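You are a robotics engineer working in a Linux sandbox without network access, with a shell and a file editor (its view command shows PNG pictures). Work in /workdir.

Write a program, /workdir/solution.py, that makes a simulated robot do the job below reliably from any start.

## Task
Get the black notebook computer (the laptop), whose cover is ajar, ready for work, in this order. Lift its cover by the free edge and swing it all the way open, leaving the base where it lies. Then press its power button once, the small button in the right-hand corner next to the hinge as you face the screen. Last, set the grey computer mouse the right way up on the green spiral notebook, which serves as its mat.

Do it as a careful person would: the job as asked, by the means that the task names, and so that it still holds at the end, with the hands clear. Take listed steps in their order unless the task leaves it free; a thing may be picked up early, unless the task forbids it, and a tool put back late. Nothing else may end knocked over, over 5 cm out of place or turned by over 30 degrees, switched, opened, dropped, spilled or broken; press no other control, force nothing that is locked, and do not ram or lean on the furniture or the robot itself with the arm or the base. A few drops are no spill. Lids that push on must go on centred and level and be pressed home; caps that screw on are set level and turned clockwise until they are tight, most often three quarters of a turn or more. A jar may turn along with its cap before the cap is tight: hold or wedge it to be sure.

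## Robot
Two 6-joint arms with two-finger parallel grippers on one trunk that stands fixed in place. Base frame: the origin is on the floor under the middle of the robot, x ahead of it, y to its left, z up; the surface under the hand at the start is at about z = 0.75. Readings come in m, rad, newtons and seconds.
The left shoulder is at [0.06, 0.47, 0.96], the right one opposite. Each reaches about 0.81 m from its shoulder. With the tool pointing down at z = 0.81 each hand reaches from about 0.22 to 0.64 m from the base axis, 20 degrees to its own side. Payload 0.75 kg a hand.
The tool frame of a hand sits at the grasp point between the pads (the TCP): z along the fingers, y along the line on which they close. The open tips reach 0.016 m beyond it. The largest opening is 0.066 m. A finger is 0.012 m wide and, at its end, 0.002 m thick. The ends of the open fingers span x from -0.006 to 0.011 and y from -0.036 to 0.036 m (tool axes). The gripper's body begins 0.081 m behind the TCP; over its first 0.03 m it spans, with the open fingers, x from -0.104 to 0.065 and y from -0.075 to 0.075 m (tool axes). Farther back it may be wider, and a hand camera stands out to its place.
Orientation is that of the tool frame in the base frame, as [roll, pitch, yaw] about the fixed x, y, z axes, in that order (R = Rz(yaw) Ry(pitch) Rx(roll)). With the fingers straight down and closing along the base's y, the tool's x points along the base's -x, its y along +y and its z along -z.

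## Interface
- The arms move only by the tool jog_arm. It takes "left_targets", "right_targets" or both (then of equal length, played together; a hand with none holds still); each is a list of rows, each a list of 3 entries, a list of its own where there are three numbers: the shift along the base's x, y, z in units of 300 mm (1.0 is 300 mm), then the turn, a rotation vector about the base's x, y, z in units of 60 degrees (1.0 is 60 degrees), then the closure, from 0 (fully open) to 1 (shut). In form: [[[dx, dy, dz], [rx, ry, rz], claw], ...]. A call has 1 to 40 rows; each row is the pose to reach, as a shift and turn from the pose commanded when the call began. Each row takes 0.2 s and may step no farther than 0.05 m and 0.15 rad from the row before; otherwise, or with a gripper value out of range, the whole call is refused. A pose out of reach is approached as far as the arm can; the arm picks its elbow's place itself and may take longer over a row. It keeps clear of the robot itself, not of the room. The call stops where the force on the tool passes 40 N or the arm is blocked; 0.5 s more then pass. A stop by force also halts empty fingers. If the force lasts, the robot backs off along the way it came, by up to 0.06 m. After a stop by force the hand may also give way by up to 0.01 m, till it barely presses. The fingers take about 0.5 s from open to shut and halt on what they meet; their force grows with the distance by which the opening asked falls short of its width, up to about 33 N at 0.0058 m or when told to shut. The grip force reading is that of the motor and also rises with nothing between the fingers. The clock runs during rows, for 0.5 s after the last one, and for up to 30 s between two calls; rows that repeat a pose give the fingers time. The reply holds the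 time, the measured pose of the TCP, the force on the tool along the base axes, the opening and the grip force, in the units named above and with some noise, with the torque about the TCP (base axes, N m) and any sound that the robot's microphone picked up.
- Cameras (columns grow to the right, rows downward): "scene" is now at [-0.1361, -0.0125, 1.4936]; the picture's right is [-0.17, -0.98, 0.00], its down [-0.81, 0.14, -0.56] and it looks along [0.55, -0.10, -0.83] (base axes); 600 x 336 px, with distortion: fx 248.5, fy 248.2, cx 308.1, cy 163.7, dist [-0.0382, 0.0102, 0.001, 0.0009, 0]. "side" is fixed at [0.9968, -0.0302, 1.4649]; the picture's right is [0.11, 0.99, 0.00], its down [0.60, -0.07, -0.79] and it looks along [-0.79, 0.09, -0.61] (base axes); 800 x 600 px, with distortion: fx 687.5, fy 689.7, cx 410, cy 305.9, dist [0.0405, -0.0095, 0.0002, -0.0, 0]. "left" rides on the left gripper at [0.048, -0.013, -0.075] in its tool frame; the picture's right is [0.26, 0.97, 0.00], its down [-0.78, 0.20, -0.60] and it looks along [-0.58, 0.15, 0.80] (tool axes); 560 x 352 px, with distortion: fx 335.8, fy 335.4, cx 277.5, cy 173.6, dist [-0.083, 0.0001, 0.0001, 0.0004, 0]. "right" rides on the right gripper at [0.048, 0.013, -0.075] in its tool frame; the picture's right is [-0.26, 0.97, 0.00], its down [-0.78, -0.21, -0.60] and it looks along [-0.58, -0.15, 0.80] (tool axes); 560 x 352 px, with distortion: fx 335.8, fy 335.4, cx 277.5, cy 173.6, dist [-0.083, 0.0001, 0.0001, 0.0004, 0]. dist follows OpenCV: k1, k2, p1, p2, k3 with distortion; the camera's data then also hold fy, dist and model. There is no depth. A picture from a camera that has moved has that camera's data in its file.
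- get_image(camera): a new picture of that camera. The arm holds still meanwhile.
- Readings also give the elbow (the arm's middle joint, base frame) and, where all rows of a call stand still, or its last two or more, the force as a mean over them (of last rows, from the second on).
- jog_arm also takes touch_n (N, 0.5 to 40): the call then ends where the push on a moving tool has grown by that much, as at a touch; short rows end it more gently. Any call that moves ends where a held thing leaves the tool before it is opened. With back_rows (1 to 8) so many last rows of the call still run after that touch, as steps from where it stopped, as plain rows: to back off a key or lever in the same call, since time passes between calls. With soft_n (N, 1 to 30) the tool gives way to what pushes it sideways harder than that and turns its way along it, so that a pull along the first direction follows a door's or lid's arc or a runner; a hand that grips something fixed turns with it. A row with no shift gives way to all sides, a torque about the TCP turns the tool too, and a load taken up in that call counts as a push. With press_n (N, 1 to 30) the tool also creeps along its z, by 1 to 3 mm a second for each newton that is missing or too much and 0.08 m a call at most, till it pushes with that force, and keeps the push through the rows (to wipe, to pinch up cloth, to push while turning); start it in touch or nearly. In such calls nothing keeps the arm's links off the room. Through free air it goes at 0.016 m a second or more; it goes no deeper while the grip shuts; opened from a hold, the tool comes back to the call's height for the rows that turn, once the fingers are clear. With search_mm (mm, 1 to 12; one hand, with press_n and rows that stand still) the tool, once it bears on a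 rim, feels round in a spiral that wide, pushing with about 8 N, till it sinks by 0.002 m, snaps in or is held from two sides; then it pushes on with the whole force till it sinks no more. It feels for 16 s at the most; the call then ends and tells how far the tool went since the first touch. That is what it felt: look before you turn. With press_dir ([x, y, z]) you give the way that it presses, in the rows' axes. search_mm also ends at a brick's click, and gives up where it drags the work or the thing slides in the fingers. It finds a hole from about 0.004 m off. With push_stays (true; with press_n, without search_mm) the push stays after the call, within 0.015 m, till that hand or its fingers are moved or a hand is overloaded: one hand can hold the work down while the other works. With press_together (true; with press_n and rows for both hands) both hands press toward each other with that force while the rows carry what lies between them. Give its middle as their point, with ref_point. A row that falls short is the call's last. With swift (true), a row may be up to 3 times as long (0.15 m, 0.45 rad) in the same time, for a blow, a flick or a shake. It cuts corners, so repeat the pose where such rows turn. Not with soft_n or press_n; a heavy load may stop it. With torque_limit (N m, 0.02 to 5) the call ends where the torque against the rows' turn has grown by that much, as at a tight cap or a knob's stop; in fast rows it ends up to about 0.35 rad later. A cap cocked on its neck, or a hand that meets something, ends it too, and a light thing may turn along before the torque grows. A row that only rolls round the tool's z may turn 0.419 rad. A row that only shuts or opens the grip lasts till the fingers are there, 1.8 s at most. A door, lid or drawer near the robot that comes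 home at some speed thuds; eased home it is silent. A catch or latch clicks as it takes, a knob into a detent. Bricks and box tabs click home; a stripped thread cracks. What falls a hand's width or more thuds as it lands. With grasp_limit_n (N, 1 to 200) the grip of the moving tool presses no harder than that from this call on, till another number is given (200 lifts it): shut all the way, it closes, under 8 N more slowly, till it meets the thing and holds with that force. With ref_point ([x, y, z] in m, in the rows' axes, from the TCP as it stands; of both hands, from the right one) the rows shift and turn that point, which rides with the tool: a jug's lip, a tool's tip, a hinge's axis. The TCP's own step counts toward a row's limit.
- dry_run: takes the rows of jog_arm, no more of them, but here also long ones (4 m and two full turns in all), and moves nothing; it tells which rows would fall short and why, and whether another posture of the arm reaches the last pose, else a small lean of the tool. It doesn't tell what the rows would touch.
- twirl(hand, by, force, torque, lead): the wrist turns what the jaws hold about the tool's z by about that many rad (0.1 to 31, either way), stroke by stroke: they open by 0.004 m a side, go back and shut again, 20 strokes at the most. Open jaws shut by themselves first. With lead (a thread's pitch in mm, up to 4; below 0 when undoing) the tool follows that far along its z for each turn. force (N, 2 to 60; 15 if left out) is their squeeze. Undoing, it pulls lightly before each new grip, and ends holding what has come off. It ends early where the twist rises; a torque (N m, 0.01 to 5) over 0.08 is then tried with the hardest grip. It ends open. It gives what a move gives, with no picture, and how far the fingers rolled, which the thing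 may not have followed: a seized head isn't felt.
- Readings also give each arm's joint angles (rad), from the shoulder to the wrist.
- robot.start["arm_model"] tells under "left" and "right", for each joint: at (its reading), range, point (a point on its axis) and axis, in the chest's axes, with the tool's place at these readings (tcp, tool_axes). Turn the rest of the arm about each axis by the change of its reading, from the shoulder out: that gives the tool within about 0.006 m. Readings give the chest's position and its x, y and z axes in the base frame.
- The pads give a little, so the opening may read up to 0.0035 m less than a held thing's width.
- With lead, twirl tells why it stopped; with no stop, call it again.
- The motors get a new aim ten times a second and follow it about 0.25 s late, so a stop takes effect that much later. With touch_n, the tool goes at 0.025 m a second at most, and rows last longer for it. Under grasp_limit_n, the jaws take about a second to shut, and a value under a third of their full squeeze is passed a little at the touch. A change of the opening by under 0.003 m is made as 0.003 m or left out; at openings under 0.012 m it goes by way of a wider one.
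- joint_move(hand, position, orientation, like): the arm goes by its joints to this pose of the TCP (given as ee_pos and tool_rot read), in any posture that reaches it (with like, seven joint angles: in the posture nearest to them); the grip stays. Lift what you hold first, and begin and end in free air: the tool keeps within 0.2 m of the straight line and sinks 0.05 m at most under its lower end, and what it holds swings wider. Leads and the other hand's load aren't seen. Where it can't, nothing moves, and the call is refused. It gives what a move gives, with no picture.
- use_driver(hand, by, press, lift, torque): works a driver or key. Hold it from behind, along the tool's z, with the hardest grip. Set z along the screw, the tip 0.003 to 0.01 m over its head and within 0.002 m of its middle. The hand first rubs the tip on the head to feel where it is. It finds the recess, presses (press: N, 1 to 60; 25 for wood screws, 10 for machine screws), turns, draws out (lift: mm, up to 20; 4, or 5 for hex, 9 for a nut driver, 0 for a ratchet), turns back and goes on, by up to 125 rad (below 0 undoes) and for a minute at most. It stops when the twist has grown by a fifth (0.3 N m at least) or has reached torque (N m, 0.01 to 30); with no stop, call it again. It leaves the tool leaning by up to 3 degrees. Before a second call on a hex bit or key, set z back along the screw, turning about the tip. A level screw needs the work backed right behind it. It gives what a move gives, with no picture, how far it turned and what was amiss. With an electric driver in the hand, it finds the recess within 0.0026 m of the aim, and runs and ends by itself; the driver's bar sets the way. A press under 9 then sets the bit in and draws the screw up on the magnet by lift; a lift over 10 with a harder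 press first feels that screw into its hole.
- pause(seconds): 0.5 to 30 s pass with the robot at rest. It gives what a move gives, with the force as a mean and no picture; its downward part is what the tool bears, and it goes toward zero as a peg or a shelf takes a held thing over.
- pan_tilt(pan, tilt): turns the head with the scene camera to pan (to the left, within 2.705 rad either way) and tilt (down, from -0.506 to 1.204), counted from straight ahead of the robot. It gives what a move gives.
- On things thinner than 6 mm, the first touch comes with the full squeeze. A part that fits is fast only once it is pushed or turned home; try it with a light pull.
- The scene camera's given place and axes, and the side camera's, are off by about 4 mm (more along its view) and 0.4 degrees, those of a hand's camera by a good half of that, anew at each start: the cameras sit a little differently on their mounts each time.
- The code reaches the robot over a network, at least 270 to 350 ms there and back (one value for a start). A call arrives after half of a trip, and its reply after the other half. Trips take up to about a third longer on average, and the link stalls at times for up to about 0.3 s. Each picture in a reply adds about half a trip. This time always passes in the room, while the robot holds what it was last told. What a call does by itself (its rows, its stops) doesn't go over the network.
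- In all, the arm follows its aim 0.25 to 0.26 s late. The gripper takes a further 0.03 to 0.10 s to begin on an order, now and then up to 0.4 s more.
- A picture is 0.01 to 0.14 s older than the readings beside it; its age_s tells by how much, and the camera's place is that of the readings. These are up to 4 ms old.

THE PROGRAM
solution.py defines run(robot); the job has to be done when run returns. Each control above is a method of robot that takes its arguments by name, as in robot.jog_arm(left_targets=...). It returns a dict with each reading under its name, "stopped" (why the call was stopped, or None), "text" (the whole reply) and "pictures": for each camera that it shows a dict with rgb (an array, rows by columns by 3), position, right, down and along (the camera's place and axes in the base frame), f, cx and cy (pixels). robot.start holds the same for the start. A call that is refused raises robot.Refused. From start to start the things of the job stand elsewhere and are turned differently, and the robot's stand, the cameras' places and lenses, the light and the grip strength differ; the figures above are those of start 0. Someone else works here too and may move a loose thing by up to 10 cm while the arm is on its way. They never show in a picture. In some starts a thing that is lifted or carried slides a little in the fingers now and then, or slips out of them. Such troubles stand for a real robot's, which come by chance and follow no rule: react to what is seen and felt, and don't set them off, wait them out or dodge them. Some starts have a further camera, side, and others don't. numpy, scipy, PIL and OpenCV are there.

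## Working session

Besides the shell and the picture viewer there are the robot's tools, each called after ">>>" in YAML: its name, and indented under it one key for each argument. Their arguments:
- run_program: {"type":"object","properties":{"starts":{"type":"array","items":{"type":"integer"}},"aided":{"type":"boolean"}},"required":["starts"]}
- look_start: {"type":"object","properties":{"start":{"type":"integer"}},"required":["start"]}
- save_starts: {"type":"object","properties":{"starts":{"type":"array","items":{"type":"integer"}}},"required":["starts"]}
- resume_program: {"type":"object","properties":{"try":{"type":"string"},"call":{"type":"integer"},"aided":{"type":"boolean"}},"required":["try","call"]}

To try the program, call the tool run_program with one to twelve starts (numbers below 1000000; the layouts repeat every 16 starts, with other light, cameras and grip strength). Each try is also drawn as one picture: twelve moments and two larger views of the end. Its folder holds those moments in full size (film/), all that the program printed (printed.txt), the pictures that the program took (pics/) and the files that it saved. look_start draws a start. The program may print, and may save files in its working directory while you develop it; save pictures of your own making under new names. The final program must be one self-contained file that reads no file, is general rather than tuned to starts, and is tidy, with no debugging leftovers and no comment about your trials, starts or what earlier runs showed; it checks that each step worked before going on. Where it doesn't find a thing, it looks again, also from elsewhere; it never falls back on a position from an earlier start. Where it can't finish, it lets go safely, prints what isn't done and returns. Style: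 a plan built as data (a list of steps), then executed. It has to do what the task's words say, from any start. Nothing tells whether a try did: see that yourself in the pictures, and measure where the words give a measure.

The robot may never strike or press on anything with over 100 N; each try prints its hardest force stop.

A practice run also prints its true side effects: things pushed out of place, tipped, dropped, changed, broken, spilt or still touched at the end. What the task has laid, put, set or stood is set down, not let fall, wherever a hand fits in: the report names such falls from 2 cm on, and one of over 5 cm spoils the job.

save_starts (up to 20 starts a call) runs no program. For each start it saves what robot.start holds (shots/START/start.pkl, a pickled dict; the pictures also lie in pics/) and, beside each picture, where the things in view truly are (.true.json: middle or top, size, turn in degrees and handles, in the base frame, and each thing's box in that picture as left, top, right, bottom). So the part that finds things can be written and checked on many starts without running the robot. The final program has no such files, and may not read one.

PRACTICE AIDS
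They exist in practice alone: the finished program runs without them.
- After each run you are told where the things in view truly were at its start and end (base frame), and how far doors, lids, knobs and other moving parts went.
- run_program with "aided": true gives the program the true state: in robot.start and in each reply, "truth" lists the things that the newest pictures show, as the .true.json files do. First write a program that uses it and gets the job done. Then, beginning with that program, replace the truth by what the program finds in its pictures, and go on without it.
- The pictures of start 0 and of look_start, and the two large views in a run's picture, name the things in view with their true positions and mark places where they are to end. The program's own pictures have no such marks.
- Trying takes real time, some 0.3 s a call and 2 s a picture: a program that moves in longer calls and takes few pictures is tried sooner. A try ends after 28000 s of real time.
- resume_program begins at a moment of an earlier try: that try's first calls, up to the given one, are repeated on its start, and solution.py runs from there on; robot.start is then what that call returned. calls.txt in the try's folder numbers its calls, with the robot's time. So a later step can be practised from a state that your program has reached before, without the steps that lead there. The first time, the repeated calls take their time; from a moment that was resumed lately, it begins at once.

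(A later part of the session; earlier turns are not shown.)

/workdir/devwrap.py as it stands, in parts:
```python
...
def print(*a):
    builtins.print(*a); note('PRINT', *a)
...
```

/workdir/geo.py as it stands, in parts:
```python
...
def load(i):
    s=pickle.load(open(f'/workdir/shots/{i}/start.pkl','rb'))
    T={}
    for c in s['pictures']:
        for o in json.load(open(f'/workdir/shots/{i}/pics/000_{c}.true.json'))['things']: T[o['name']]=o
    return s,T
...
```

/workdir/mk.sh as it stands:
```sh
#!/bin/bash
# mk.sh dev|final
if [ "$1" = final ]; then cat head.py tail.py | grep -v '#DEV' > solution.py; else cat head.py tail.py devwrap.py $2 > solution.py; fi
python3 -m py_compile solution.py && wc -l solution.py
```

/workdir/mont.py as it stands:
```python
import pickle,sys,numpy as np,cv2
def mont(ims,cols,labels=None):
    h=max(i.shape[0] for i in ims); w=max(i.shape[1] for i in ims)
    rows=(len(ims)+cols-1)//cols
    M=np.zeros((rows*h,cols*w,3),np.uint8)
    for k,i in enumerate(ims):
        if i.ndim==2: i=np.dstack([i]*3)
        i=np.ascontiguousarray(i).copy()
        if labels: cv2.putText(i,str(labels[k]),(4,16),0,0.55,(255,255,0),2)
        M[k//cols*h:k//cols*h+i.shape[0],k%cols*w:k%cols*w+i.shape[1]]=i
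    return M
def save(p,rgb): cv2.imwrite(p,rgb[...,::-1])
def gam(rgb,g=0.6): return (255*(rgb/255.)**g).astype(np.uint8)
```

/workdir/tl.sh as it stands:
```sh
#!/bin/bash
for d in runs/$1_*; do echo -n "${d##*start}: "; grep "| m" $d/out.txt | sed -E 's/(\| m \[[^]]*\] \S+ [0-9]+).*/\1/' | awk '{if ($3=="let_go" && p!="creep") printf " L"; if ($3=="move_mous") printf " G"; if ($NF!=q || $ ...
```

```bash
cd /workdir && cat show.py | head -20; python3 show.py 037_start2014 2 560 153 156 162 228; for n in 02{0..9} 030; do ./tl.sh $n 2>/dev/null | grep '(1' | sed "s/^/$n /" | cut -c1-200; done
```

```text
import sys,pickle
from mont import *
# usage: show.py run cols width idx[:x0,y0,x1,y1]...
L=pickle.load(open(f'runs/{sys.argv[1]}/log.pkl','rb')); cols=int(sys.argv[2]); W=int(sys.argv[3])
ims=[];lab=[]
for a in sys.argv[4:]:
    i=int(a.split(':')[0])
    for c,p in L[i][1]['pictures'].items():
        im=p['rgb']
        if ':' in a:
            x0,y0,x1,y1=map(int,a.split(':')[1].split(',')); im=im[y0:y1,x0:x1]
        ims.append(cv2.resize(gam(im,0.55),(W,int(W*im.shape[0]/im.shape[1])),interpolation=cv2.INTER_AREA if W<im.shape[1] else cv2.INTER_CUBIC));lab.append(f'{i} {L[i][0]}')
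save('tmp/a.png',mont(ims,cols,lab))
020 13: 101212342 L(11)(12)(11)(14)
021 13: 19789(10)96410 L0010 L031024001010101 L00
021 5: 1012121212 L001212101 L00(14)(13)(14) L(14)(14)
021 9: 1323456787543 L(13)(12)(14)(13)(14)(14)(15)(14)(15)(14) L(14)(14)(13)(14) L(14)(13)(14)(14)
022 14: 454(14)(15)(16)(17)(16)(19)(17)56541503676(11)(12)(13)(14)(11)(10)8(14)(21)(26)(14)(13)9(10)(13)(14)8634340102434723212420576543030
023 14: 454(14)(15)(14)(15)5186457(13)(14)(15)(14)23(13)(14)(13)1012010412103463404120123204103456108(11)(15)01023023503403200
024 4:  G01012101010 L0100 G01010 L0100 G02010 L(14)(12)(14)(11)(14)(12)(14)(14)
025 13:  G0121(17)(16)(11)(10)65 L0200
026 104:  G010210101 L00 G0103232124323 L00 G010101210 L00 G0101010120 L00 G01010120 L0100 G04(14)(11)787401 L00 G01210 L00 G0101012010 L00
026 106:  G010(10)9(10)(11)(10)86210 L00
029 104:  G012(11)5310 L00
030 164:  G989(11)9 L0200
```

View /workdir/tmp/a.png

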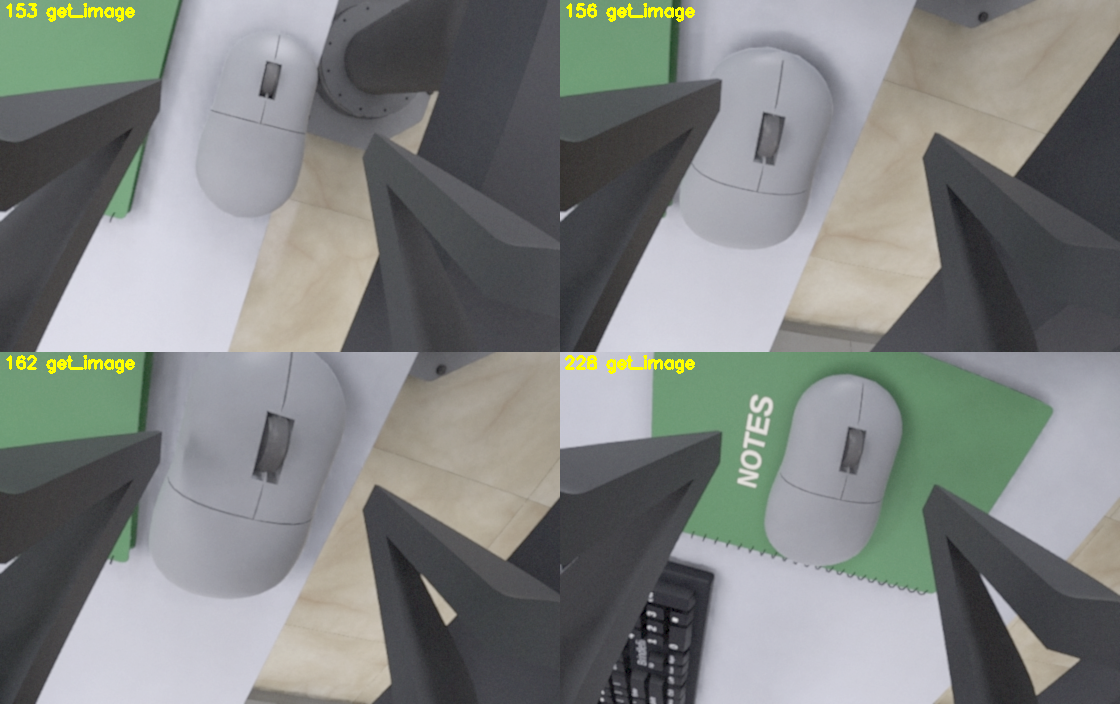

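```bash
cd /workdir && cp head.py head_v7.py && cp tail.py tail_v7.py && ./mk.sh dev
```

```text
1077 solution.py
```

>>> run_program:
  starts: [3012,3004,3005,3009,3011,3008,3007,125]
  aided: true

```text
start 3012: the program ran to its end; ended at 379 s after 238 calls; force stops 0; side effects: none; picture: runs/044_start3012/film.png
truly, at the start (base frame, m): laptop lid middle [0.432, -0.13, 0.813], turned to 19.8 degrees (shut 0.0, open 105.0); computer mouse middle [0.332, 0.226, 0.769], turned 172.0 degrees; notebook middle [0.495, 0.17, 0.756], turned -90.0 degrees; laptop middle [0.425, -0.13, 0.76], turned 90.0 degrees
truly, at the end (base frame, m): laptop lid middle [0.574, -0.128, 0.887], turned to 105.0 degrees (shut 0.0, open 105.0); computer mouse middle [0.493, 0.165, 0.782], turned 170.0 degrees; notebook middle [0.495, 0.17, 0.756], turned -90.0 degrees; Menu key middle [0.578, 0.466, 0.772], slid to -0.0 (shut 0.0, open 0.004); right Ctrl key middle [0.577, 0.443, 0.772], slid to -0.0 (shut 0.0, open 0.004); Fn key middle [0.579, 0.49, 0.772], slid to -0.0 (shut 0.0, open 0.004); Left key middle [0.577, 0.417, 0.772], slid to -0.0 (shut 0.0, open 0.004); right Alt key middle [0.579, 0.513, 0.772], slid to -0.0 (shut 0.0, open 0.004); Down key middle [0.576, 0.398, 0.772], slid to -0.0 (shut 0.0, open 0.004); Right key middle [0.576, 0.38, 0.772], slid to -0.0 (shut 0.0, open 0.004); right Shift key middle [0.596, 0.456, 0.772], slid to -0.0 (shut 0.0, open 0.004); slash key middle [0.597, 0.491, 0.772], slid to -0.0 (shut 0.0, open 0.004); number pad 0 key middle [0.575, 0.347, 0.772], slid to -0.0 (shut 0.0, open 0.004); Space key middle [0.581, 0.583, 0.772], slid to -0.0 (shut 0.0, open 0.004); Up key middle [0.595, 0.398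, 0.772], slid to -0.0 (shut 0.0, open 0.004); number pad dot key middle [0.574, 0.319, 0.772], slid to -0.0 (shut 0.0, open 0.004)
truly, parts that move: laptop lid turns from 0 (shut) to 105 (open) degrees: 19.8 at the start, 19.5 to 105 on the way, 105 at the end; Menu key slides from 0 (shut) to 4 (open) mm: -0 at the start, -0 to -0 on the way, -0 at the end; right Ctrl key slides from 0 (shut) to 4 (open) mm: -0 at the start, -0 to -0 on the way, -0 at the end; Fn key slides from 0 (shut) to 4 (open) mm: -0 at the start, -0 to -0 on the way, -0 at the end; Left key slides from 0 (shut) to 4 (open) mm: -0 at the start, -0 to -0 on the way, -0 at the end; right Alt key slides from 0 (shut) to 4 (open) mm: -0 at the start, -0 to -0 on the way, -0 at the end; Down key slides from 0 (shut) to 4 (open) mm: -0 at the start, -0 to -0 on the way, -0 at the end; Right key slides from 0 (shut) to 4 (open) mm: -0 at the start, -0 to -0 on the way, -0 at the end
All steps are done.

start 3004: the program ran to its end; ended at 371 s after 241 calls; force stops 0; side effects: none; picture: runs/044_start3004/film.png
truly, at the start (base frame, m): laptop lid middle [0.332, -0.13, 0.813], turned to 19.9 degrees (shut 0.0, open 105.0); computer mouse middle [0.236, 0.2, 0.769], turned 14.0 degrees; notebook middle [0.409, 0.181, 0.756], turned 89.0 degrees; laptop middle [0.325, -0.13, 0.76], turned 90.0 degrees
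truly, at the end (base frame, m): laptop lid middle [0.473, -0.127, 0.887], turned to 105.0 degrees (shut 0.0, open 105.0); laptop power button middle [0.424, -0.287, 0.766], slid to -0.0 (shut 0.0, open 0.002); computer mouse middle [0.413, 0.18, 0.782], turned 15.0 degrees; notebook middle [0.409, 0.181, 0.756], turned 89.0 degrees; right Ctrl key middle [0.477, 0.443, 0.772], slid to -0.0 (shut 0.0, open 0.004); right Shift key middle [0.496, 0.456, 0.772], slid to -0.0 (shut 0.0, open 0.004); Right key middle [0.476, 0.38, 0.772], slid to -0.0 (shut 0.0, open 0.004); Up key middle [0.495, 0.398, 0.772], slid to -0.0 (shut 0.0, open 0.004); number pad 0 key middle [0.475, 0.347, 0.772], slid to -0.0 (shut 0.0, open 0.004); Space key middle [0.481, 0.583, 0.772], slid to -0.0 (shut 0.0, open 0.004); Enter key middle [0.515, 0.451, 0.772], slid to -0.0 (shut 0.0, open 0.004); number pad 1 key middle [0.494, 0.356, 0.772], slid to -0.0 (shut 0.0, open 0.004); number pad dot key middle [0.474, 0.319, 0.772], slid to -0.0 (shut 0.0, open 0.004); backslash key middle [0.534, 0.444, 0.772], slid to -0.0 (shut 0.0, open 0.004); End key middle [0.532, 0.397, 0.772], slid to -0.0 (shut 0.0, open 0.004); PgDn key middle [0.532, 0.378, 0.772], slid to -0.0 (shut 0.0, open 0.004)
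truly, parts that move: laptop lid turns from 0 (shut) to 105 (open) degrees: 19.9 at the start, 19.7 to 105 on the way, 105 at the end; Menu key slides from 0 (shut) to 4 (open) mm: -0 at the start, -0 to -0 on the way, -0 at the end; right Ctrl key slides from 0 (shut) to 4 (open) mm: -0 at the start, -0 to -0 on the way, -0 at the end; Fn key slides from 0 (shut) to 4 (open) mm: -0 at the start, -0 to -0 on the way, -0 at the end; right Alt key slides from 0 (shut) to 4 (open) mm: -0 at the start, -0 to -0 on the way, -0 at the end; right Shift key slides from 0 (shut) to 4 (open) mm: -0 at the start, -0 to -0 on the way, -0 at the end; number pad 0 key slides from 0 (shut) to 4 (open) mm: -0 at the start, -0 to -0 on the way, -0 at the end; Space key slides from 0 (shut) to 4 (open) mm: -0 at the start, -0 to -0 on the way, -0 at the end
All steps are done.

start 3005: the program ran to its end; ended at 360 s after 231 calls; force stops 0; side effects: none; picture: runs/044_start3005/film.png
truly, at the start (base frame, m): laptop lid middle [0.332, -0.13, 0.813], turned to 19.9 degrees (shut 0.0, open 105.0); computer mouse middle [0.245, 0.15, 0.769], turned 0.0 degrees; notebook middle [0.41, 0.169, 0.756], turned 98.0 degrees; laptop middle [0.325, -0.13, 0.76], turned 90.0 degrees
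truly, at the end (base frame, m): laptop lid middle [0.474, -0.128, 0.887], turned to 105.0 degrees (shut 0.0, open 105.0); laptop power button middle [0.423, -0.287, 0.766], slid to -0.0 (shut 0.0, open 0.002); computer mouse middle [0.407, 0.174, 0.782], turned 1.0 degrees; notebook middle [0.41, 0.169, 0.756], turned 98.0 degrees; Menu key middle [0.478, 0.466, 0.772], slid to -0.0 (shut 0.0, open 0.004); right Ctrl key middle [0.477, 0.443, 0.772], slid to -0.0 (shut 0.0, open 0.004); Fn key middle [0.479, 0.49, 0.772], slid to -0.0 (shut 0.0, open 0.004); Left key middle [0.477, 0.417, 0.772], slid to -0.0 (shut 0.0, open 0.004); right Alt key middle [0.479, 0.513, 0.772], slid to -0.0 (shut 0.0, open 0.004); Down key middle [0.476, 0.398, 0.772], slid to -0.0 (shut 0.0, open 0.004); Right key middle [0.476, 0.38, 0.772], slid to -0.0 (shut 0.0, open 0.004); right Shift key middle [0.497, 0.456, 0.772], slid to -0.0 (shut 0.0, open 0.004); slash key middle [0.497, 0.491, 0.772], slid to -0.0 (shut 0.0, open 0.004); dot key middle [0.498, 0.51, 0.772], slid to -0.0 (shut 0.0, open 0.004); Up key middle [0.495, 0.398, 0.772], slid to -0.0 (shut 0.0, open 0.004); number pad 0 key middle [0.475, 0.347, 0.772], slid to -0.0 (shut 0.0, open 0.004)
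truly, parts that move: laptop lid turns from 0 (shut) to 105 (open) degrees: 19.9 at the start, 19.8 to 105 on the way, 105 at the end; Menu key slides from 0 (shut) to 4 (open) mm: -0 at the start, -0 to -0 on the way, -0 at the end; right Ctrl key slides from 0 (shut) to 4 (open) mm: -0 at the start, -0 to -0 on the way, -0 at the end; Fn key slides from 0 (shut) to 4 (open) mm: -0 at the start, -0 to -0 on the way, -0 at the end; Left key slides from 0 (shut) to 4 (open) mm: -0 at the start, -0 to -0 on the way, -0 at the end; right Alt key slides from 0 (shut) to 4 (open) mm: -0 at the start, -0 to -0 on the way, -0 at the end; Down key slides from 0 (shut) to 4 (open) mm: -0 at the start, -0 to -0 on the way, -0 at the end; Right key slides from 0 (shut) to 4 (open) mm: -0 at the start, -0 to -0 on the way, -0 at the end
All steps are done.

start 3009: the program ran to its end; ended at 356 s after 237 calls; force stops 0; side effects: none; picture: runs/044_start3009/film.png
truly, at the start (base frame, m): laptop lid middle [0.382, -0.13, 0.813], turned to 19.9 degrees (shut 0.0, open 105.0); computer mouse middle [0.293, 0.272, 0.769], turned 3.0 degrees; notebook middle [0.445, 0.17, 0.756], turned -90.0 degrees; laptop middle [0.375, -0.13, 0.76], turned 90.0 degrees
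truly, at the end (base frame, m): laptop lid middle [0.528, -0.129, 0.887], turned to 105.0 degrees (shut 0.0, open 105.0); laptop power button middle [0.469, -0.285, 0.766], slid to -0.0 (shut 0.0, open 0.002); computer mouse middle [0.442, 0.17, 0.782], turned 4.0 degrees; notebook middle [0.445, 0.17, 0.756], turned -90.0 degrees; Menu key middle [0.528, 0.466, 0.772], slid to -0.0 (shut 0.0, open 0.004); right Ctrl key middle [0.527, 0.443, 0.772], slid to -0.0 (shut 0.0, open 0.004); Fn key middle [0.529, 0.489, 0.772], slid to -0.0 (shut 0.0, open 0.004); Left key middle [0.527, 0.417, 0.772], slid to -0.0 (shut 0.0, open 0.004); right Alt key middle [0.529, 0.513, 0.772], slid to -0.0 (shut 0.0, open 0.004); Down key middle [0.526, 0.398, 0.772], slid to -0.0 (shut 0.0, open 0.004); Right key middle [0.526, 0.38, 0.772], slid to -0.0 (shut 0.0, open 0.004); right Shift key middle [0.547, 0.456, 0.772], slid to -0.0 (shut 0.0, open 0.004); slash key middle [0.547, 0.491, 0.772], slid to -0.0 (shut 0.0, open 0.004); dot key middle [0.548, 0.51, 0.772], slid to -0.0 (shut 0.0, open 0.004); Up key middle [0.545, 0.398, 0.772], slid to -0.0 (shut 0.0, open 0.004); comma key middle [0.548, 0.529, 0.772], slid to -0.0 (shut 0.0, open 0.004)
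truly, parts that move: laptop lid turns from 0 (shut) to 105 (open) degrees: 19.9 at the start, 19.7 to 105 on the way, 105 at the end; Menu key slides from 0 (shut) to 4 (open) mm: -0 at the start, -0 to -0 on the way, -0 at the end; right Ctrl key slides from 0 (shut) to 4 (open) mm: -0 at the start, -0 to -0 on the way, -0 at the end; Fn key slides from 0 (shut) to 4 (open) mm: -0 at the start, -0 to -0 on the way, -0 at the end; right Alt key slides from 0 (shut) to 4 (open) mm: -0 at the start, -0 to -0 on the way, -0 at the end; right Shift key slides from 0 (shut) to 4 (open) mm: -0 at the start, -0 to -0 on the way, -0 at the end; number pad 0 key slides from 0 (shut) to 4 (open) mm: -0 at the start, -0 to -0 on the way, -0 at the end; Space key slides from 0 (shut) to 4 (open) mm: -0 at the start, -0 to -0 on the way, -0 at the end
All steps are done.

start 3011: the program ran to its end; ended at 364 s after 233 calls; force stops 0; side effects: none; picture: runs/044_start3011/film.png
truly, at the start (base frame, m): laptop lid middle [0.382, -0.13, 0.813], turned to 19.9 degrees (shut 0.0, open 105.0); computer mouse middle [0.275, 0.165, 0.769], turned 0.0 degrees; notebook middle [0.445, 0.17, 0.756], turned -90.0 degrees; laptop middle [0.375, -0.13, 0.76], turned 90.0 degrees
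truly, at the end (base frame, m): laptop lid middle [0.521, -0.129, 0.887], turned to 105.0 degrees (shut 0.0, open 105.0); laptop power button middle [0.47, -0.288, 0.766], slid to -0.0 (shut 0.0, open 0.002); computer mouse middle [0.443, 0.167, 0.782], turned 1.0 degrees; notebook middle [0.445, 0.17, 0.756], turned -90.0 degrees; Menu key middle [0.528, 0.466, 0.772], slid to -0.0 (shut 0.0, open 0.004); right Ctrl key middle [0.527, 0.443, 0.772], slid to -0.0 (shut 0.0, open 0.004); Fn key middle [0.529, 0.489, 0.772], slid to -0.0 (shut 0.0, open 0.004); Left key middle [0.527, 0.417, 0.772], slid to -0.0 (shut 0.0, open 0.004); right Alt key middle [0.529, 0.513, 0.772], slid to -0.0 (shut 0.0, open 0.004); Down key middle [0.526, 0.398, 0.772], slid to -0.0 (shut 0.0, open 0.004); Right key middle [0.526, 0.38, 0.772], slid to -0.0 (shut 0.0, open 0.004); right Shift key middle [0.547, 0.456, 0.772], slid to -0.0 (shut 0.0, open 0.004); slash key middle [0.547, 0.491, 0.772], slid to -0.0 (shut 0.0, open 0.004); dot key middle [0.548, 0.51, 0.772], slid to -0.0 (shut 0.0, open 0.004); Up key middle [0.545, 0.398, 0.772], slid to -0.0 (shut 0.0, open 0.004); comma key middle [0.548, 0.529, 0.772], slid to -0.0 (shut 0.0, open 0.004)
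truly, parts that move: laptop lid turns from 0 (shut) to 105 (open) degrees: 19.9 at the start, 19.7 to 105 on the way, 105 at the end; Menu key slides from 0 (shut) to 4 (open) mm: -0 at the start, -0 to -0 on the way, -0 at the end; right Ctrl key slides from 0 (shut) to 4 (open) mm: -0 at the start, -0 to -0 on the way, -0 at the end; Fn key slides from 0 (shut) to 4 (open) mm: -0 at the start, -0 to -0 on the way, -0 at the end; Left key slides from 0 (shut) to 4 (open) mm: -0 at the start, -0 to -0 on the way, -0 at the end; right Alt key slides from 0 (shut) to 4 (open) mm: -0 at the start, -0 to -0 on the way, -0 at the end; Down key slides from 0 (shut) to 4 (open) mm: -0 at the start, -0 to -0 on the way, -0 at the end; Right key slides from 0 (shut) to 4 (open) mm: -0 at the start, -0 to -0 on the way, -0 at the end
All steps are done.

start 3008: the program ran to its end; ended at 351 s after 225 calls; force stops 0; side effects: none; picture: runs/044_start3008/film.png
truly, at the start (base frame, m): laptop lid middle [0.382, -0.03, 0.813], turned to 19.9 degrees (shut 0.0, open 105.0); computer mouse middle [0.28, 0.32, 0.769], turned 12.0 degrees; notebook middle [0.445, 0.27, 0.756], turned -90.0 degrees; laptop middle [0.375, -0.03, 0.76], turned 90.0 degrees
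truly, at the end (base frame, m): laptop lid middle [0.523, -0.03, 0.887], turned to 105.0 degrees (shut 0.0, open 105.0); laptop power button middle [0.469, -0.188, 0.766], slid to -0.0 (shut 0.0, open 0.002); computer mouse middle [0.444, 0.265, 0.782], turned 13.0 degrees; notebook middle [0.445, 0.27, 0.756], turned -90.0 degrees; Right key middle [0.526, 0.48, 0.772], slid to -0.0 (shut 0.0, open 0.004); number pad 0 key middle [0.525, 0.447, 0.772], slid to -0.0 (shut 0.0, open 0.004); Down key middle [0.526, 0.498, 0.772], slid to -0.0 (shut 0.0, open 0.004); number pad dot key middle [0.524, 0.419, 0.772], slid to -0.0 (shut 0.0, open 0.004); Left key middle [0.527, 0.517, 0.772], slid to -0.0 (shut 0.0, open 0.004); right Ctrl key middle [0.527, 0.543, 0.772], slid to -0.0 (shut 0.0, open 0.004); number pad Enter key middle [0.533, 0.4, 0.772], slid to -0.0 (shut 0.0, open 0.004); number pad 1 key middle [0.544, 0.456, 0.772], slid to -0.0 (shut 0.0, open 0.004); number pad 2 key middle [0.543, 0.437, 0.772], slid to -0.0 (shut 0.0, open 0.004); Up key middle [0.545, 0.498, 0.772], slid to -0.0 (shut 0.0, open 0.004); Menu key middle [0.528, 0.566, 0.772], slid to -0.0 (shut 0.0, open 0.004); number pad 3 key middle [0.543, 0.419, 0.772], slid to -0.0 (shut 0.0, open 0.004)
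truly, parts that move: laptop lid turns from 0 (shut) to 105 (open) degrees: 19.9 at the start, 19.7 to 105 on the way, 105 at the end; Right key slides from 0 (shut) to 4 (open) mm: -0 at the start, -0 to -0 on the way, -0 at the end; number pad 0 key slides from 0 (shut) to 4 (open) mm: -0 at the start, -0 to -0 on the way, -0 at the end; Down key slides from 0 (shut) to 4 (open) mm: -0 at the start, -0 to -0 on the way, -0 at the end; number pad dot key slides from 0 (shut) to 4 (open) mm: -0 at the start, -0 to -0 on the way, -0 at the end; Left key slides from 0 (shut) to 4 (open) mm: -0 at the start, -0 to -0 on the way, -0 at the end; right Ctrl key slides from 0 (shut) to 4 (open) mm: -0 at the start, -0 to -0 on the way, -0 at the end; number pad Enter key slides from 0 (shut) to 4 (open) mm: -0 at the start, -0 to -0 on the way, -0 at the end
Trying to swing the cover all the way open: stopped in row 2 (right hand): the arm was blocked (hand on something outside); the commanded pose is now the measured one.
All steps are done.

start 3007: the program ran to its end; ended at 360 s after 222 calls; force stops 0; side effects: none; picture: runs/044_start3007/film.png
truly, at the start (base frame, m): laptop lid middle [0.382, -0.03, 0.813], turned to 19.9 degrees (shut 0.0, open 105.0); computer mouse middle [0.287, 0.228, 0.769], turned 1.0 degrees; notebook middle [0.445, 0.27, 0.756], turned -90.0 degrees; laptop middle [0.375, -0.03, 0.76], turned 90.0 degrees
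truly, at the end (base frame, m): laptop lid middle [0.524, -0.029, 0.887], turned to 105.0 degrees (shut 0.0, open 105.0); laptop power button middle [0.473, -0.188, 0.766], slid to -0.0 (shut 0.0, open 0.002); computer mouse middle [0.444, 0.265, 0.782], turned 4.0 degrees; notebook middle [0.445, 0.27, 0.756], turned -90.0 degrees; number pad 0 key middle [0.525, 0.447, 0.772], slid to -0.0 (shut 0.0, open 0.004); Right key middle [0.526, 0.48, 0.772], slid to -0.0 (shut 0.0, open 0.004); Down key middle [0.526, 0.498, 0.772], slid to -0.0 (shut 0.0, open 0.004); number pad dot key middle [0.524, 0.419, 0.772], slid to -0.0 (shut 0.0, open 0.004); Left key middle [0.527, 0.517, 0.772], slid to -0.0 (shut 0.0, open 0.004); right Ctrl key middle [0.528, 0.543, 0.772], slid to -0.0 (shut 0.0, open 0.004); number pad Enter key middle [0.533, 0.4, 0.772], slid to -0.0 (shut 0.0, open 0.004); number pad 1 key middle [0.544, 0.456, 0.772], slid to -0.0 (shut 0.0, open 0.004); number pad 2 key middle [0.543, 0.437, 0.772], slid to -0.0 (shut 0.0, open 0.004); Up key middle [0.545, 0.498, 0.772], slid to -0.0 (shut 0.0, open 0.004); number pad 3 key middle [0.543, 0.418, 0.772], slid to -0.0 (shut 0.0, open 0.004); Menu key middle [0.528, 0.566, 0.772], slid to -0.0 (shut 0.0, open 0.004)
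truly, parts that move: laptop lid turns from 0 (shut) to 105 (open) degrees: 19.9 at the start, 19.7 to 105 on the way, 105 at the end; number pad 0 key slides from 0 (shut) to 4 (open) mm: -0 at the start, -0 to -0 on the way, -0 at the end; Right key slides from 0 (shut) to 4 (open) mm: -0 at the start, -0 to -0 on the way, -0 at the end; Down key slides from 0 (shut) to 4 (open) mm: -0 at the start, -0 to -0 on the way, -0 at the end; number pad dot key slides from 0 (shut) to 4 (open) mm: -0 at the start, -0 to -0 on the way, -0 at the end; Left key slides from 0 (shut) to 4 (open) mm: -0 at the start, -0 to -0 on the way, -0 at the end; right Ctrl key slides from 0 (shut) to 4 (open) mm: -0 at the start, -0 to -0 on the way, -0 at the end; number pad Enter key slides from 0 (shut) to 4 (open) mm: -0 at the start, -0 to -0 on the way, -0 at the end
All steps are done.

start 125: the program ran to its end; ended at 390 s after 241 calls; force stops 0; side effects: none; picture: runs/044_start125/film.png
truly, at the start (base frame, m): laptop lid middle [0.332, -0.13, 0.813], turned to 20.0 degrees (shut 0.0, open 105.0); computer mouse middle [0.245, 0.15, 0.769], turned 0.0 degrees; notebook middle [0.41, 0.169, 0.756], turned 98.0 degrees; laptop middle [0.325, -0.13, 0.76], turned 90.0 degrees
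truly, at the end (base frame, m): laptop lid middle [0.474, -0.126, 0.887], turned to 105.0 degrees (shut 0.0, open 105.0); laptop power button middle [0.426, -0.286, 0.766], slid to -0.0 (shut 0.0, open 0.002); computer mouse middle [0.403, 0.172, 0.782], turned -1.0 degrees; notebook middle [0.41, 0.169, 0.756], turned 98.0 degrees; Menu key middle [0.478, 0.466, 0.772], slid to -0.0 (shut 0.0, open 0.004); right Ctrl key middle [0.477, 0.443, 0.772], slid to -0.0 (shut 0.0, open 0.004); Fn key middle [0.479, 0.49, 0.772], slid to -0.0 (shut 0.0, open 0.004); Left key middle [0.477, 0.417, 0.772], slid to -0.0 (shut 0.0, open 0.004); right Alt key middle [0.479, 0.513, 0.772], slid to -0.0 (shut 0.0, open 0.004); Down key middle [0.476, 0.398, 0.772], slid to -0.0 (shut 0.0, open 0.004); Right key middle [0.476, 0.38, 0.772], slid to -0.0 (shut 0.0, open 0.004); right Shift key middle [0.496, 0.456, 0.772], slid to -0.0 (shut 0.0, open 0.004); slash key middle [0.497, 0.491, 0.772], slid to -0.0 (shut 0.0, open 0.004); dot key middle [0.498, 0.51, 0.772], slid to -0.0 (shut 0.0, open 0.004); Up key middle [0.495, 0.398, 0.772], slid to -0.0 (shut 0.0, open 0.004); comma key middle [0.498, 0.529, 0.772], slid to -0.0 (shut 0.0, open 0.004)
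truly, parts that move: laptop lid turns from 0 (shut) to 105 (open) degrees: 20 at the start, 19.8 to 105 on the way, 105 at the end; Menu key slides from 0 (shut) to 4 (open) mm: -0 at the start, -0 to -0 on the way, -0 at the end; right Ctrl key slides from 0 (shut) to 4 (open) mm: -0 at the start, -0 to -0 on the way, -0 at the end; Fn key slides from 0 (shut) to 4 (open) mm: -0 at the start, -0 to -0 on the way, -0 at the end; Left key slides from 0 (shut) to 4 (open) mm: -0 at the start, -0 to -0 on the way, -0 at the end; right Alt key slides from 0 (shut) to 4 (open) mm: -0 at the start, -0 to -0 on the way, -0 at the end; Down key slides from 0 (shut) to 4 (open) mm: -0 at the start, -0 to -0 on the way, -0 at the end; Right key slides from 0 (shut) to 4 (open) mm: -0 at the start, -0 to -0 on the way, -0 at the end
All steps are done.
```

```bash
cd /workdir && python3 t35.py 044 push_to_s "ang F dx"; ./tl.sh 044; grep -B5 -A3 'was blocked' runs/044_start3008/out.txt | cut -c1-200 | head -14; python3 - <<'E'
import pickle,re
L=pickle.load(open('/workdir/runs/044_start3008/log.pkl','rb'))
for i,(n,r) in enumerate(L):
    if 'still pressing' in r.get('text','') or r.get('stopped'): print(i,r['right_joint angles'],r['right_contact_force'],r['right_wrist_torque'])
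E
```

```text
044_start125
  ang  49  51  57  64  71  79  88  96  99 101 103 104 105 105
  F    13  36  27  28  24  25  25  24  25  23  21  23  33  18
  dx    1   1   2   2   2   2   2   2   2   2   2   2   4   4
044_start3004
  ang  50  53  60  67  75  84  92 100 102 103 104 105 105
  F    13  30  26  22  25  23  21  21  19  21  18  29  18
  dx    1   1   1   1   1   1   1   1   1   1   1   2   2
044_start3005
  ang  48  51  58  65  73  80  89  98 101 103 105 105 105
  F    14  30  27  27  26  21  17  22  23  17  24  29  18
  dx    1   1   1   1   1   1   1   1   1   1   1   4   4
044_start3007
  ang  50  55  62  70  79  87  95 103 104 105 105 105
  F    15  29  25  24  23  23  21  21  21  27  30  17
  dx    2   2   2   2   2   2   2   2   2   3   6   6
044_start3008
  ang  51  55  62  70  79  87  94 102 103 105 105
  F    14  31  30  27  25  20  24  23  24  24   2
  dx    1   1   1   1   1   1   1   1   1   1   3
044_start3009
  ang  50  53  60  68  76  85  94 102 103 104 105 105 105
  F    17  30  25  25  27  26  25  24  23  25  30  34  20
  dx    1   1   1   1   1   1   1   1   1   1   2   4   5
044_start3011
  ang  48  51  58  66  74  83  91 100 102 104 105 105 105
  F    14  30  26  24  26  24  24  23  17  21  21  31  19
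  dx    2   2   2   2   2   2   2   2   2   2   2   3   3
044_start3012
  ang  48  53  60  68  76  85  94 102 104 105 105
  F    14  30  28  24  22  23  23  23  24  30  19
  dx    1   1   1   1   1   1   1   1   1   2   2
125:  G01010 L00
3004:  G01021010101 L0100
3005:  G010120101010 L00
3007:  G0101010 L00
3008:  G010101210101 L00
3009:  G010201010 L00
3011:  G0102010 L00
3012:  G10121321212121 L00
   #96 felt 100.7 0.0
97 l push_to_s [538 64 1019] e [-1 -3 0] 0 lag [16 17 10] F [-22 9 3] w 66 | lid 103.4 [1 2 0] -0.6 R [295 52 786] [10 6 23]
   #97 felt 102.5 1.4
98 l push_to_s [542 65 1017] e [-2 -3 1] 1 lag [18 19 10] F [-22 8 4] w 66 | lid 104.9 [1 2 0] -0.6 R [295 52 786] [10 6 22]
   #98 felt 103.9 1.1
99 l push_to_s [545 64 1017] e [-4 -4 2] 0 lag [22 23 8] F [-0 -2 -0] w 65 | lid 105.0 [3 2 0] -1.1 R [295 53 786] [8 3 21] stops so far: 1 stopped in row 2 (right hand): the arm was blocked (hand on 
100 r swing_cov [295 53 786] e [-8 -0 0] 0 lag [8 0 0] F [-5 -18 22] w 0 | lid 105.0 [3 2 0] -1.1 stops so far: 1
   #100 PRINT Trying to swing the cover all the way open: stopped in row 2 (right hand): the arm was blocked (hand on something outside); the commanded pose is now the measured one.
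101 l reach [530 67 1011] e [3 -1 -12] 1 lag [-3 1 12] F [14 -12 -5] w 66 | lid 105.0 [3 2 0] -1.1 R [295 53 786] [-5 -17 21] stops so far: 1
102 l reach [527 68 1023] e [-0 0 -0] 0 lag [-3 1 13] F [13 -12 -5] w 66 | lid 105.0 [3 2 0] -1.1 R [295 53 786] [-5 -17 22] stops so far: 1
103 l reach [522 68 1025] e [1 0 1] 0 lag [-4 1 12] F [15 -14 -2] w 66 | lid 105.0 [3 2 0] -1.1 R [295 53 786] [-5 -16 22] stops so far: 1
84 [1.131, 0.778, 0.0, 1.36, 0.108, 0.684, -2.194] [-0.7, -1.0, 20.8] [-0.49, 0.25, 0.08]
85 [1.134, 0.768, 0.0, 1.388, 0.094, 0.641, -2.169] [10.7, 9.6, 20.3] [-0.26, 0.25, 0.01]
86 [1.136, 0.768, 0.0, 1.388, 0.093, 0.641, -2.168] [10.9, 8.3, 20.9] [-0.25, 0.24, 0.0]
87 [1.136, 0.768, 0.0, 1.388, 0.093, 0.641, -2.168] [11.1, 8.1, 21.2] [-0.18, 0.19, -0.03]
88 [1.136, 0.768, 0.0, 1.388, 0.093, 0.641, -2.168] [10.8, 8.6, 21.6] [-0.17, 0.19, 0.0]
89 [1.136, 0.768, 0.0, 1.388, 0.093, 0.641, -2.168] [11.5, 7.9, 21.2] [-0.25, 0.22, -0.01]
90 [1.136, 0.768, 0.0, 1.388, 0.091, 0.641, -2.168] [10.7, 7.7, 21.4] [-0.28, 0.21, -0.01]
91 [1.136, 0.768, 0.0, 1.388, 0.091, 0.639, -2.166] [10.6, 7.9, 20.7] [-0.28, 0.13, 0.04]
92 [1.136, 0.768, 0.0, 1.388, 0.091, 0.639, -2.166] [11.5, 7.0, 20.6] [-0.26, 0.24, -0.05]
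93 [1.136, 0.768, 0.0, 1.389, 0.091, 0.639, -2.166] [11.9, 6.3, 20.5] [-0.27, 0.22, -0.02]
94 [1.136, 0.768, 0.0, 1.389, 0.091, 0.639, -2.166] [8.9, 7.1, 21.0] [-0.34, 0.13, 0.02]
95 [1.136, 0.768, 0.0, 1.389, 0.091, 0.639, -2.166] [9.3, 5.3, 21.0] [-0.28, 0.16, 0.0]
96 [1.136, 0.768, 0.0, 1.389, 0.091, 0.639, -2.166] [10.0, 6.7, 21.3] [-0.32, 0.12, 0.06]
97 [1.136, 0.768, 0.0, 1.389, 0.091, 0.637, -2.166] [10.5, 5.5, 22.6] [-0.32, 0.21, -0.01]
98 [1.136, 0.768, 0.0, 1.389, 0.091, 0.637, -2.166] [9.9, 6.1, 22.2] [-0.3, 0.16, 0.06]
99 [1.136, 0.768, 0.0, 1.389, 0.089, 0.627, -2.166] [8.0, 3.1, 21.2] [-0.16, -0.01, 0.06]
```

```bash
cd /workdir && ./mk.sh final && awk 'length>120' solution.py; grep -n -i -E 'note\(|moved\(|DEV|truth|open\(|pickle' solution.py; python3 -m pyflakes solution.py 2>/dev/null; sed -n 64,97p solution.py; sed -n 128,276p solution.py
```

```text
1014 solution.py
809:def cover_is_open(rig):
def turn(axis, degrees):
    return Rotation.from_euler(axis, degrees, degrees=True).as_matrix()


def pointing(down, heading, roll=0.0):
    """Tool axes with the fingers dipped by down along heading; at no roll the camera is underneath."""
    return turn("z", heading) @ turn("y", 90 + down) @ turn("z", roll)


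def unit(vectors):
    return vectors / (np.linalg.norm(vectors, axis=-1, keepdims=True) + 1e-12)


def folded(degrees, period=180):
    return (degrees + period / 2) % period - period / 2


def grid(*axes):
    return np.array(list(itertools.product(*axes)), float)


def climb(score, start, steps):
    """The local maximum of score near start, and its value."""
    steps = np.asarray(steps, float)
    simplex = np.vstack([np.zeros(len(steps)), np.eye(len(steps))])
    best = minimize(lambda v: -score(start + v * steps), simplex[0], method="Nelder-Mead",
                    options=dict(initial_simplex=simplex, xatol=0.02, fatol=np.inf))
    return start + best.x * steps, -best.fun


def best_of(scored, count):
    return sorted(scored, key=lambda entry: -entry[1])[:count]


    def local(self, points):
        return (points - self.origin) @ self.axes

    def distance(self, other):
        return np.linalg.norm(self.origin - other.origin)


class Laptop(Place):
    BASE = grid((BASE_FRONT, 0.001), (-HALF_WIDTH, HALF_WIDTH), (-HINGE_HEIGHT, -0.001))
    COVER = grid((-0.238, 0.001), (-HALF_WIDTH, HALF_WIDTH), (-0.002, 0.005))

    def __init__(self, x, y, yaw, angle):
        super().__init__([x, y, TABLE + HINGE_HEIGHT], yaw)
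        self.angle = angle

    def solids(self):
        return [self.at(self.BASE), self.at(self.COVER @ turn("y", self.angle).T)]

    def outline(self, eye):
        """Points on the edges past which eye sees neither base nor cover, and the step from each to the next."""
        ends = [(corner, corner ^ bit) for corner in range(8) for bit in (1, 2, 4)]
        edges = np.array([np.linspace(box[a], box[b], 60) for box in self.solids() for a, b in ends])
        points, steps = edges.reshape(-1, 3), np.gradient(edges, axis=1).reshape(-1, 3)
        for box in self.solids():
            rays = points - eye + 0.0001 * unit(np.cross(points - eye, steps))
            to_cube = np.linalg.inv(box[[4, 2, 1]] - box[0])
            crossings = ((box[[0, 7]] - eye) @ to_cube)[:, None] / (rays @ to_cube)
            misses = crossings.min(0).max(-1) > crossings.max(0).min(-1)
            points, steps = points[misses], steps[misses]
        return points, steps


class Notebook(Place):
    BLOCK = grid((-0.5, 0.5), (-0.5, 0.5), (-0.5, 0)) * NOTEBOOK_SIZE

    def __init__(self, x, y, yaw):
        super().__init__([x, y, TABLE + NOTEBOOK_SIZE[2]], yaw)

    def solids(self):
        return [self.at(self.BLOCK)]

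    def margin(self, points):
        """How far the outermost of the points lies inside the notebook's outline."""
        return (NOTEBOOK_SIZE / 2 - np.abs(self.local(points)))[..., :2].min()


def mouse_shell(along, around):
    """Points on the mouse: along runs from -1 (rear) to 1 (nose), around is the angle from its ridge."""
    width = (1 - np.abs(along) ** 4.2) ** 0.54 * np.polyval([4.1, 9.4, 2.4, -6.2, 30.2], along)
    height = (1 - np.abs(along) ** 2.15) ** 0.555 * (27.1 - 5.4 * along)
    side, up = np.sin(around), np.cos(around)
    radius = (np.abs(side) ** 2.8 + np.abs(up) ** 2.8) ** (-1 / 2.8)
    shell = 56 * along, width * radius * side, 10.3 + np.where(up > 0, height, np.minimum(height, 10.3)) * radius * up
    return np.stack(np.broadcast_arrays(*shell), -1) / 1000


SHELL = mouse_shell(np.sin(np.linspace(-1.55, 1.55, 40))[:, None], np.linspace(-2.6, 2.6, 50))
SHELL_NORMALS = unit(np.cross(*np.gradient(SHELL, axis=(0, 1))))
CROSS_SEAM = mouse_shell(0.099, np.linspace(-1, 1, 31))
MIDDLE_SEAM = mouse_shell(np.r_[0.12:0.32:8j, 0.73:0.89:5j], 0.0)
WHEEL_SLOT = mouse_shell(np.linspace(0.34, 0.7, 8), 0.0)
SLOT_NORMALS = np.repeat([Y, -Y, -X, X], [8, 8, 3, 3], axis=0)
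SLOT_EDGES = np.vstack([WHEEL_SLOT + 0.0046 * Y, WHEEL_SLOT - 0.0046 * Y,
                        *(WHEEL_SLOT[end] + np.outer([-0.003, 0, 0.003], Y) for end in (0, -1))])
PLAIN_SHELL = mouse_shell(*np.vstack([grid(np.r_[-0.7:-0.05:6j], np.r_[-0.6:0.6:5j]),
                                      grid(np.r_[0.2:0.7:6j], (-0.6, 0.6))]).T)


# ---------------------------------------------------------------- seeing

class View:
    """One picture with its camera's model."""

    def __init__(self, picture):
        self.rgb = np.asarray(picture["rgb"], np.float32)
        self.position = np.array(picture["position"], float)
        u, _, v = np.linalg.svd(np.array([picture[k] for k in ("right", "down", "along")], float).T)
        self.axes = u @ v
        self.focal = np.array([picture["f"], picture.get("fy", picture["f"])])
        self.centre = np.array([picture["cx"], picture["cy"]])
        self.distortion = picture.get("dist", [0.0] * 5)

    def placed(self, position, axes):
        view = copy(self)
        view.position, view.axes = position, axes
        return view

    def remounted(self, error):
        """The same picture from a camera that is shifted and turned, in its own axes, by error."""
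        twist = Rotation.from_rotvec(error[3:]).as_matrix()
        return self.placed(self.position + self.axes @ error[:3], self.axes @ twist)

    def project(self, points):
        q = (points - self.position) @ self.axes
        x, y = (np.clip(q[..., k] / np.maximum(q[..., 2], 1e-3), -1.5, 1.5) for k in (0, 1))
        k1, k2, p1, p2, k3 = self.distortion
        r = x * x + y * y
        gain = 1 + r * (k1 + r * (k2 + r * k3)) + 2 * p1 * y + 2 * p2 * x
        return np.stack([x * gain + p2 * r, y * gain + p1 * r], -1) * self.focal + self.centre

    def shows(self, uv):
        return ((uv > 1) & (uv < np.array(self.rgb.shape[1::-1]) - 2)).all(-1)

    def from_above(self, centre, reach, cell):
        """The level plane round centre as a square map, and the place of each of its cells."""
        offsets = np.arange(reach, -reach, -cell)
        places = np.dstack(np.meshgrid(offsets, offsets, [0.0], indexing="ij")) + centre
        return cv2.remap(self.rgb, self.project(places).astype(np.float32), None, cv2.INTER_LINEAR), places

    def log_grey(self, sigma):
        return blur(np.log(self.rgb.mean(2) + 15), sigma)

    def white(self):
        """The colour of the bare table."""
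        colours = self.rgb[::4, ::4].reshape(-1, 3)
        return np.median(colours[colours.sum(1) >= np.percentile(colours.sum(1), 80)], axis=0)

    def coverage(self, weights, zoom):
        """A function that sums the weights over all that some convex solids cover in the picture."""
        weights = cv2.resize(weights, None, fx=zoom, fy=zoom) / zoom ** 2

        def total(solids):
            hulls = [cv2.convexHull(np.int32(((self.project(s) + 0.5) * zoom - 0.5) * 16)) for s in solids]
            corners = np.clip(np.vstack(hulls)[:, 0] // 16, 0, np.array(weights.shape[::-1]) - 1)
            low, high = corners.min(0), corners.max(0) + 2
            patch = weights[low[1]:high[1], low[0]:high[0]]
            mask = np.zeros(patch.shape, np.uint8)
            for hull in hulls:
                cv2.fillConvexPoly(mask, np.int32(hull - 16 * low), 1, shift=4)
            return cv2.mean(patch, mask)[0] * cv2.countNonZero(mask)

        return total


def blur(image, sigma):
    return cv2.GaussianBlur(np.float32(image), (0, 0), sigma)


def sample(image, uv):
    return map_coordinates(image, [uv[..., 1], uv[..., 0]], order=1, mode="nearest")


def ramp(values, low, high):
    return np.clip((values - low) / (high - low), 0, 1)


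def saturate(values, half):
    return values / (np.abs(values) + half)
```

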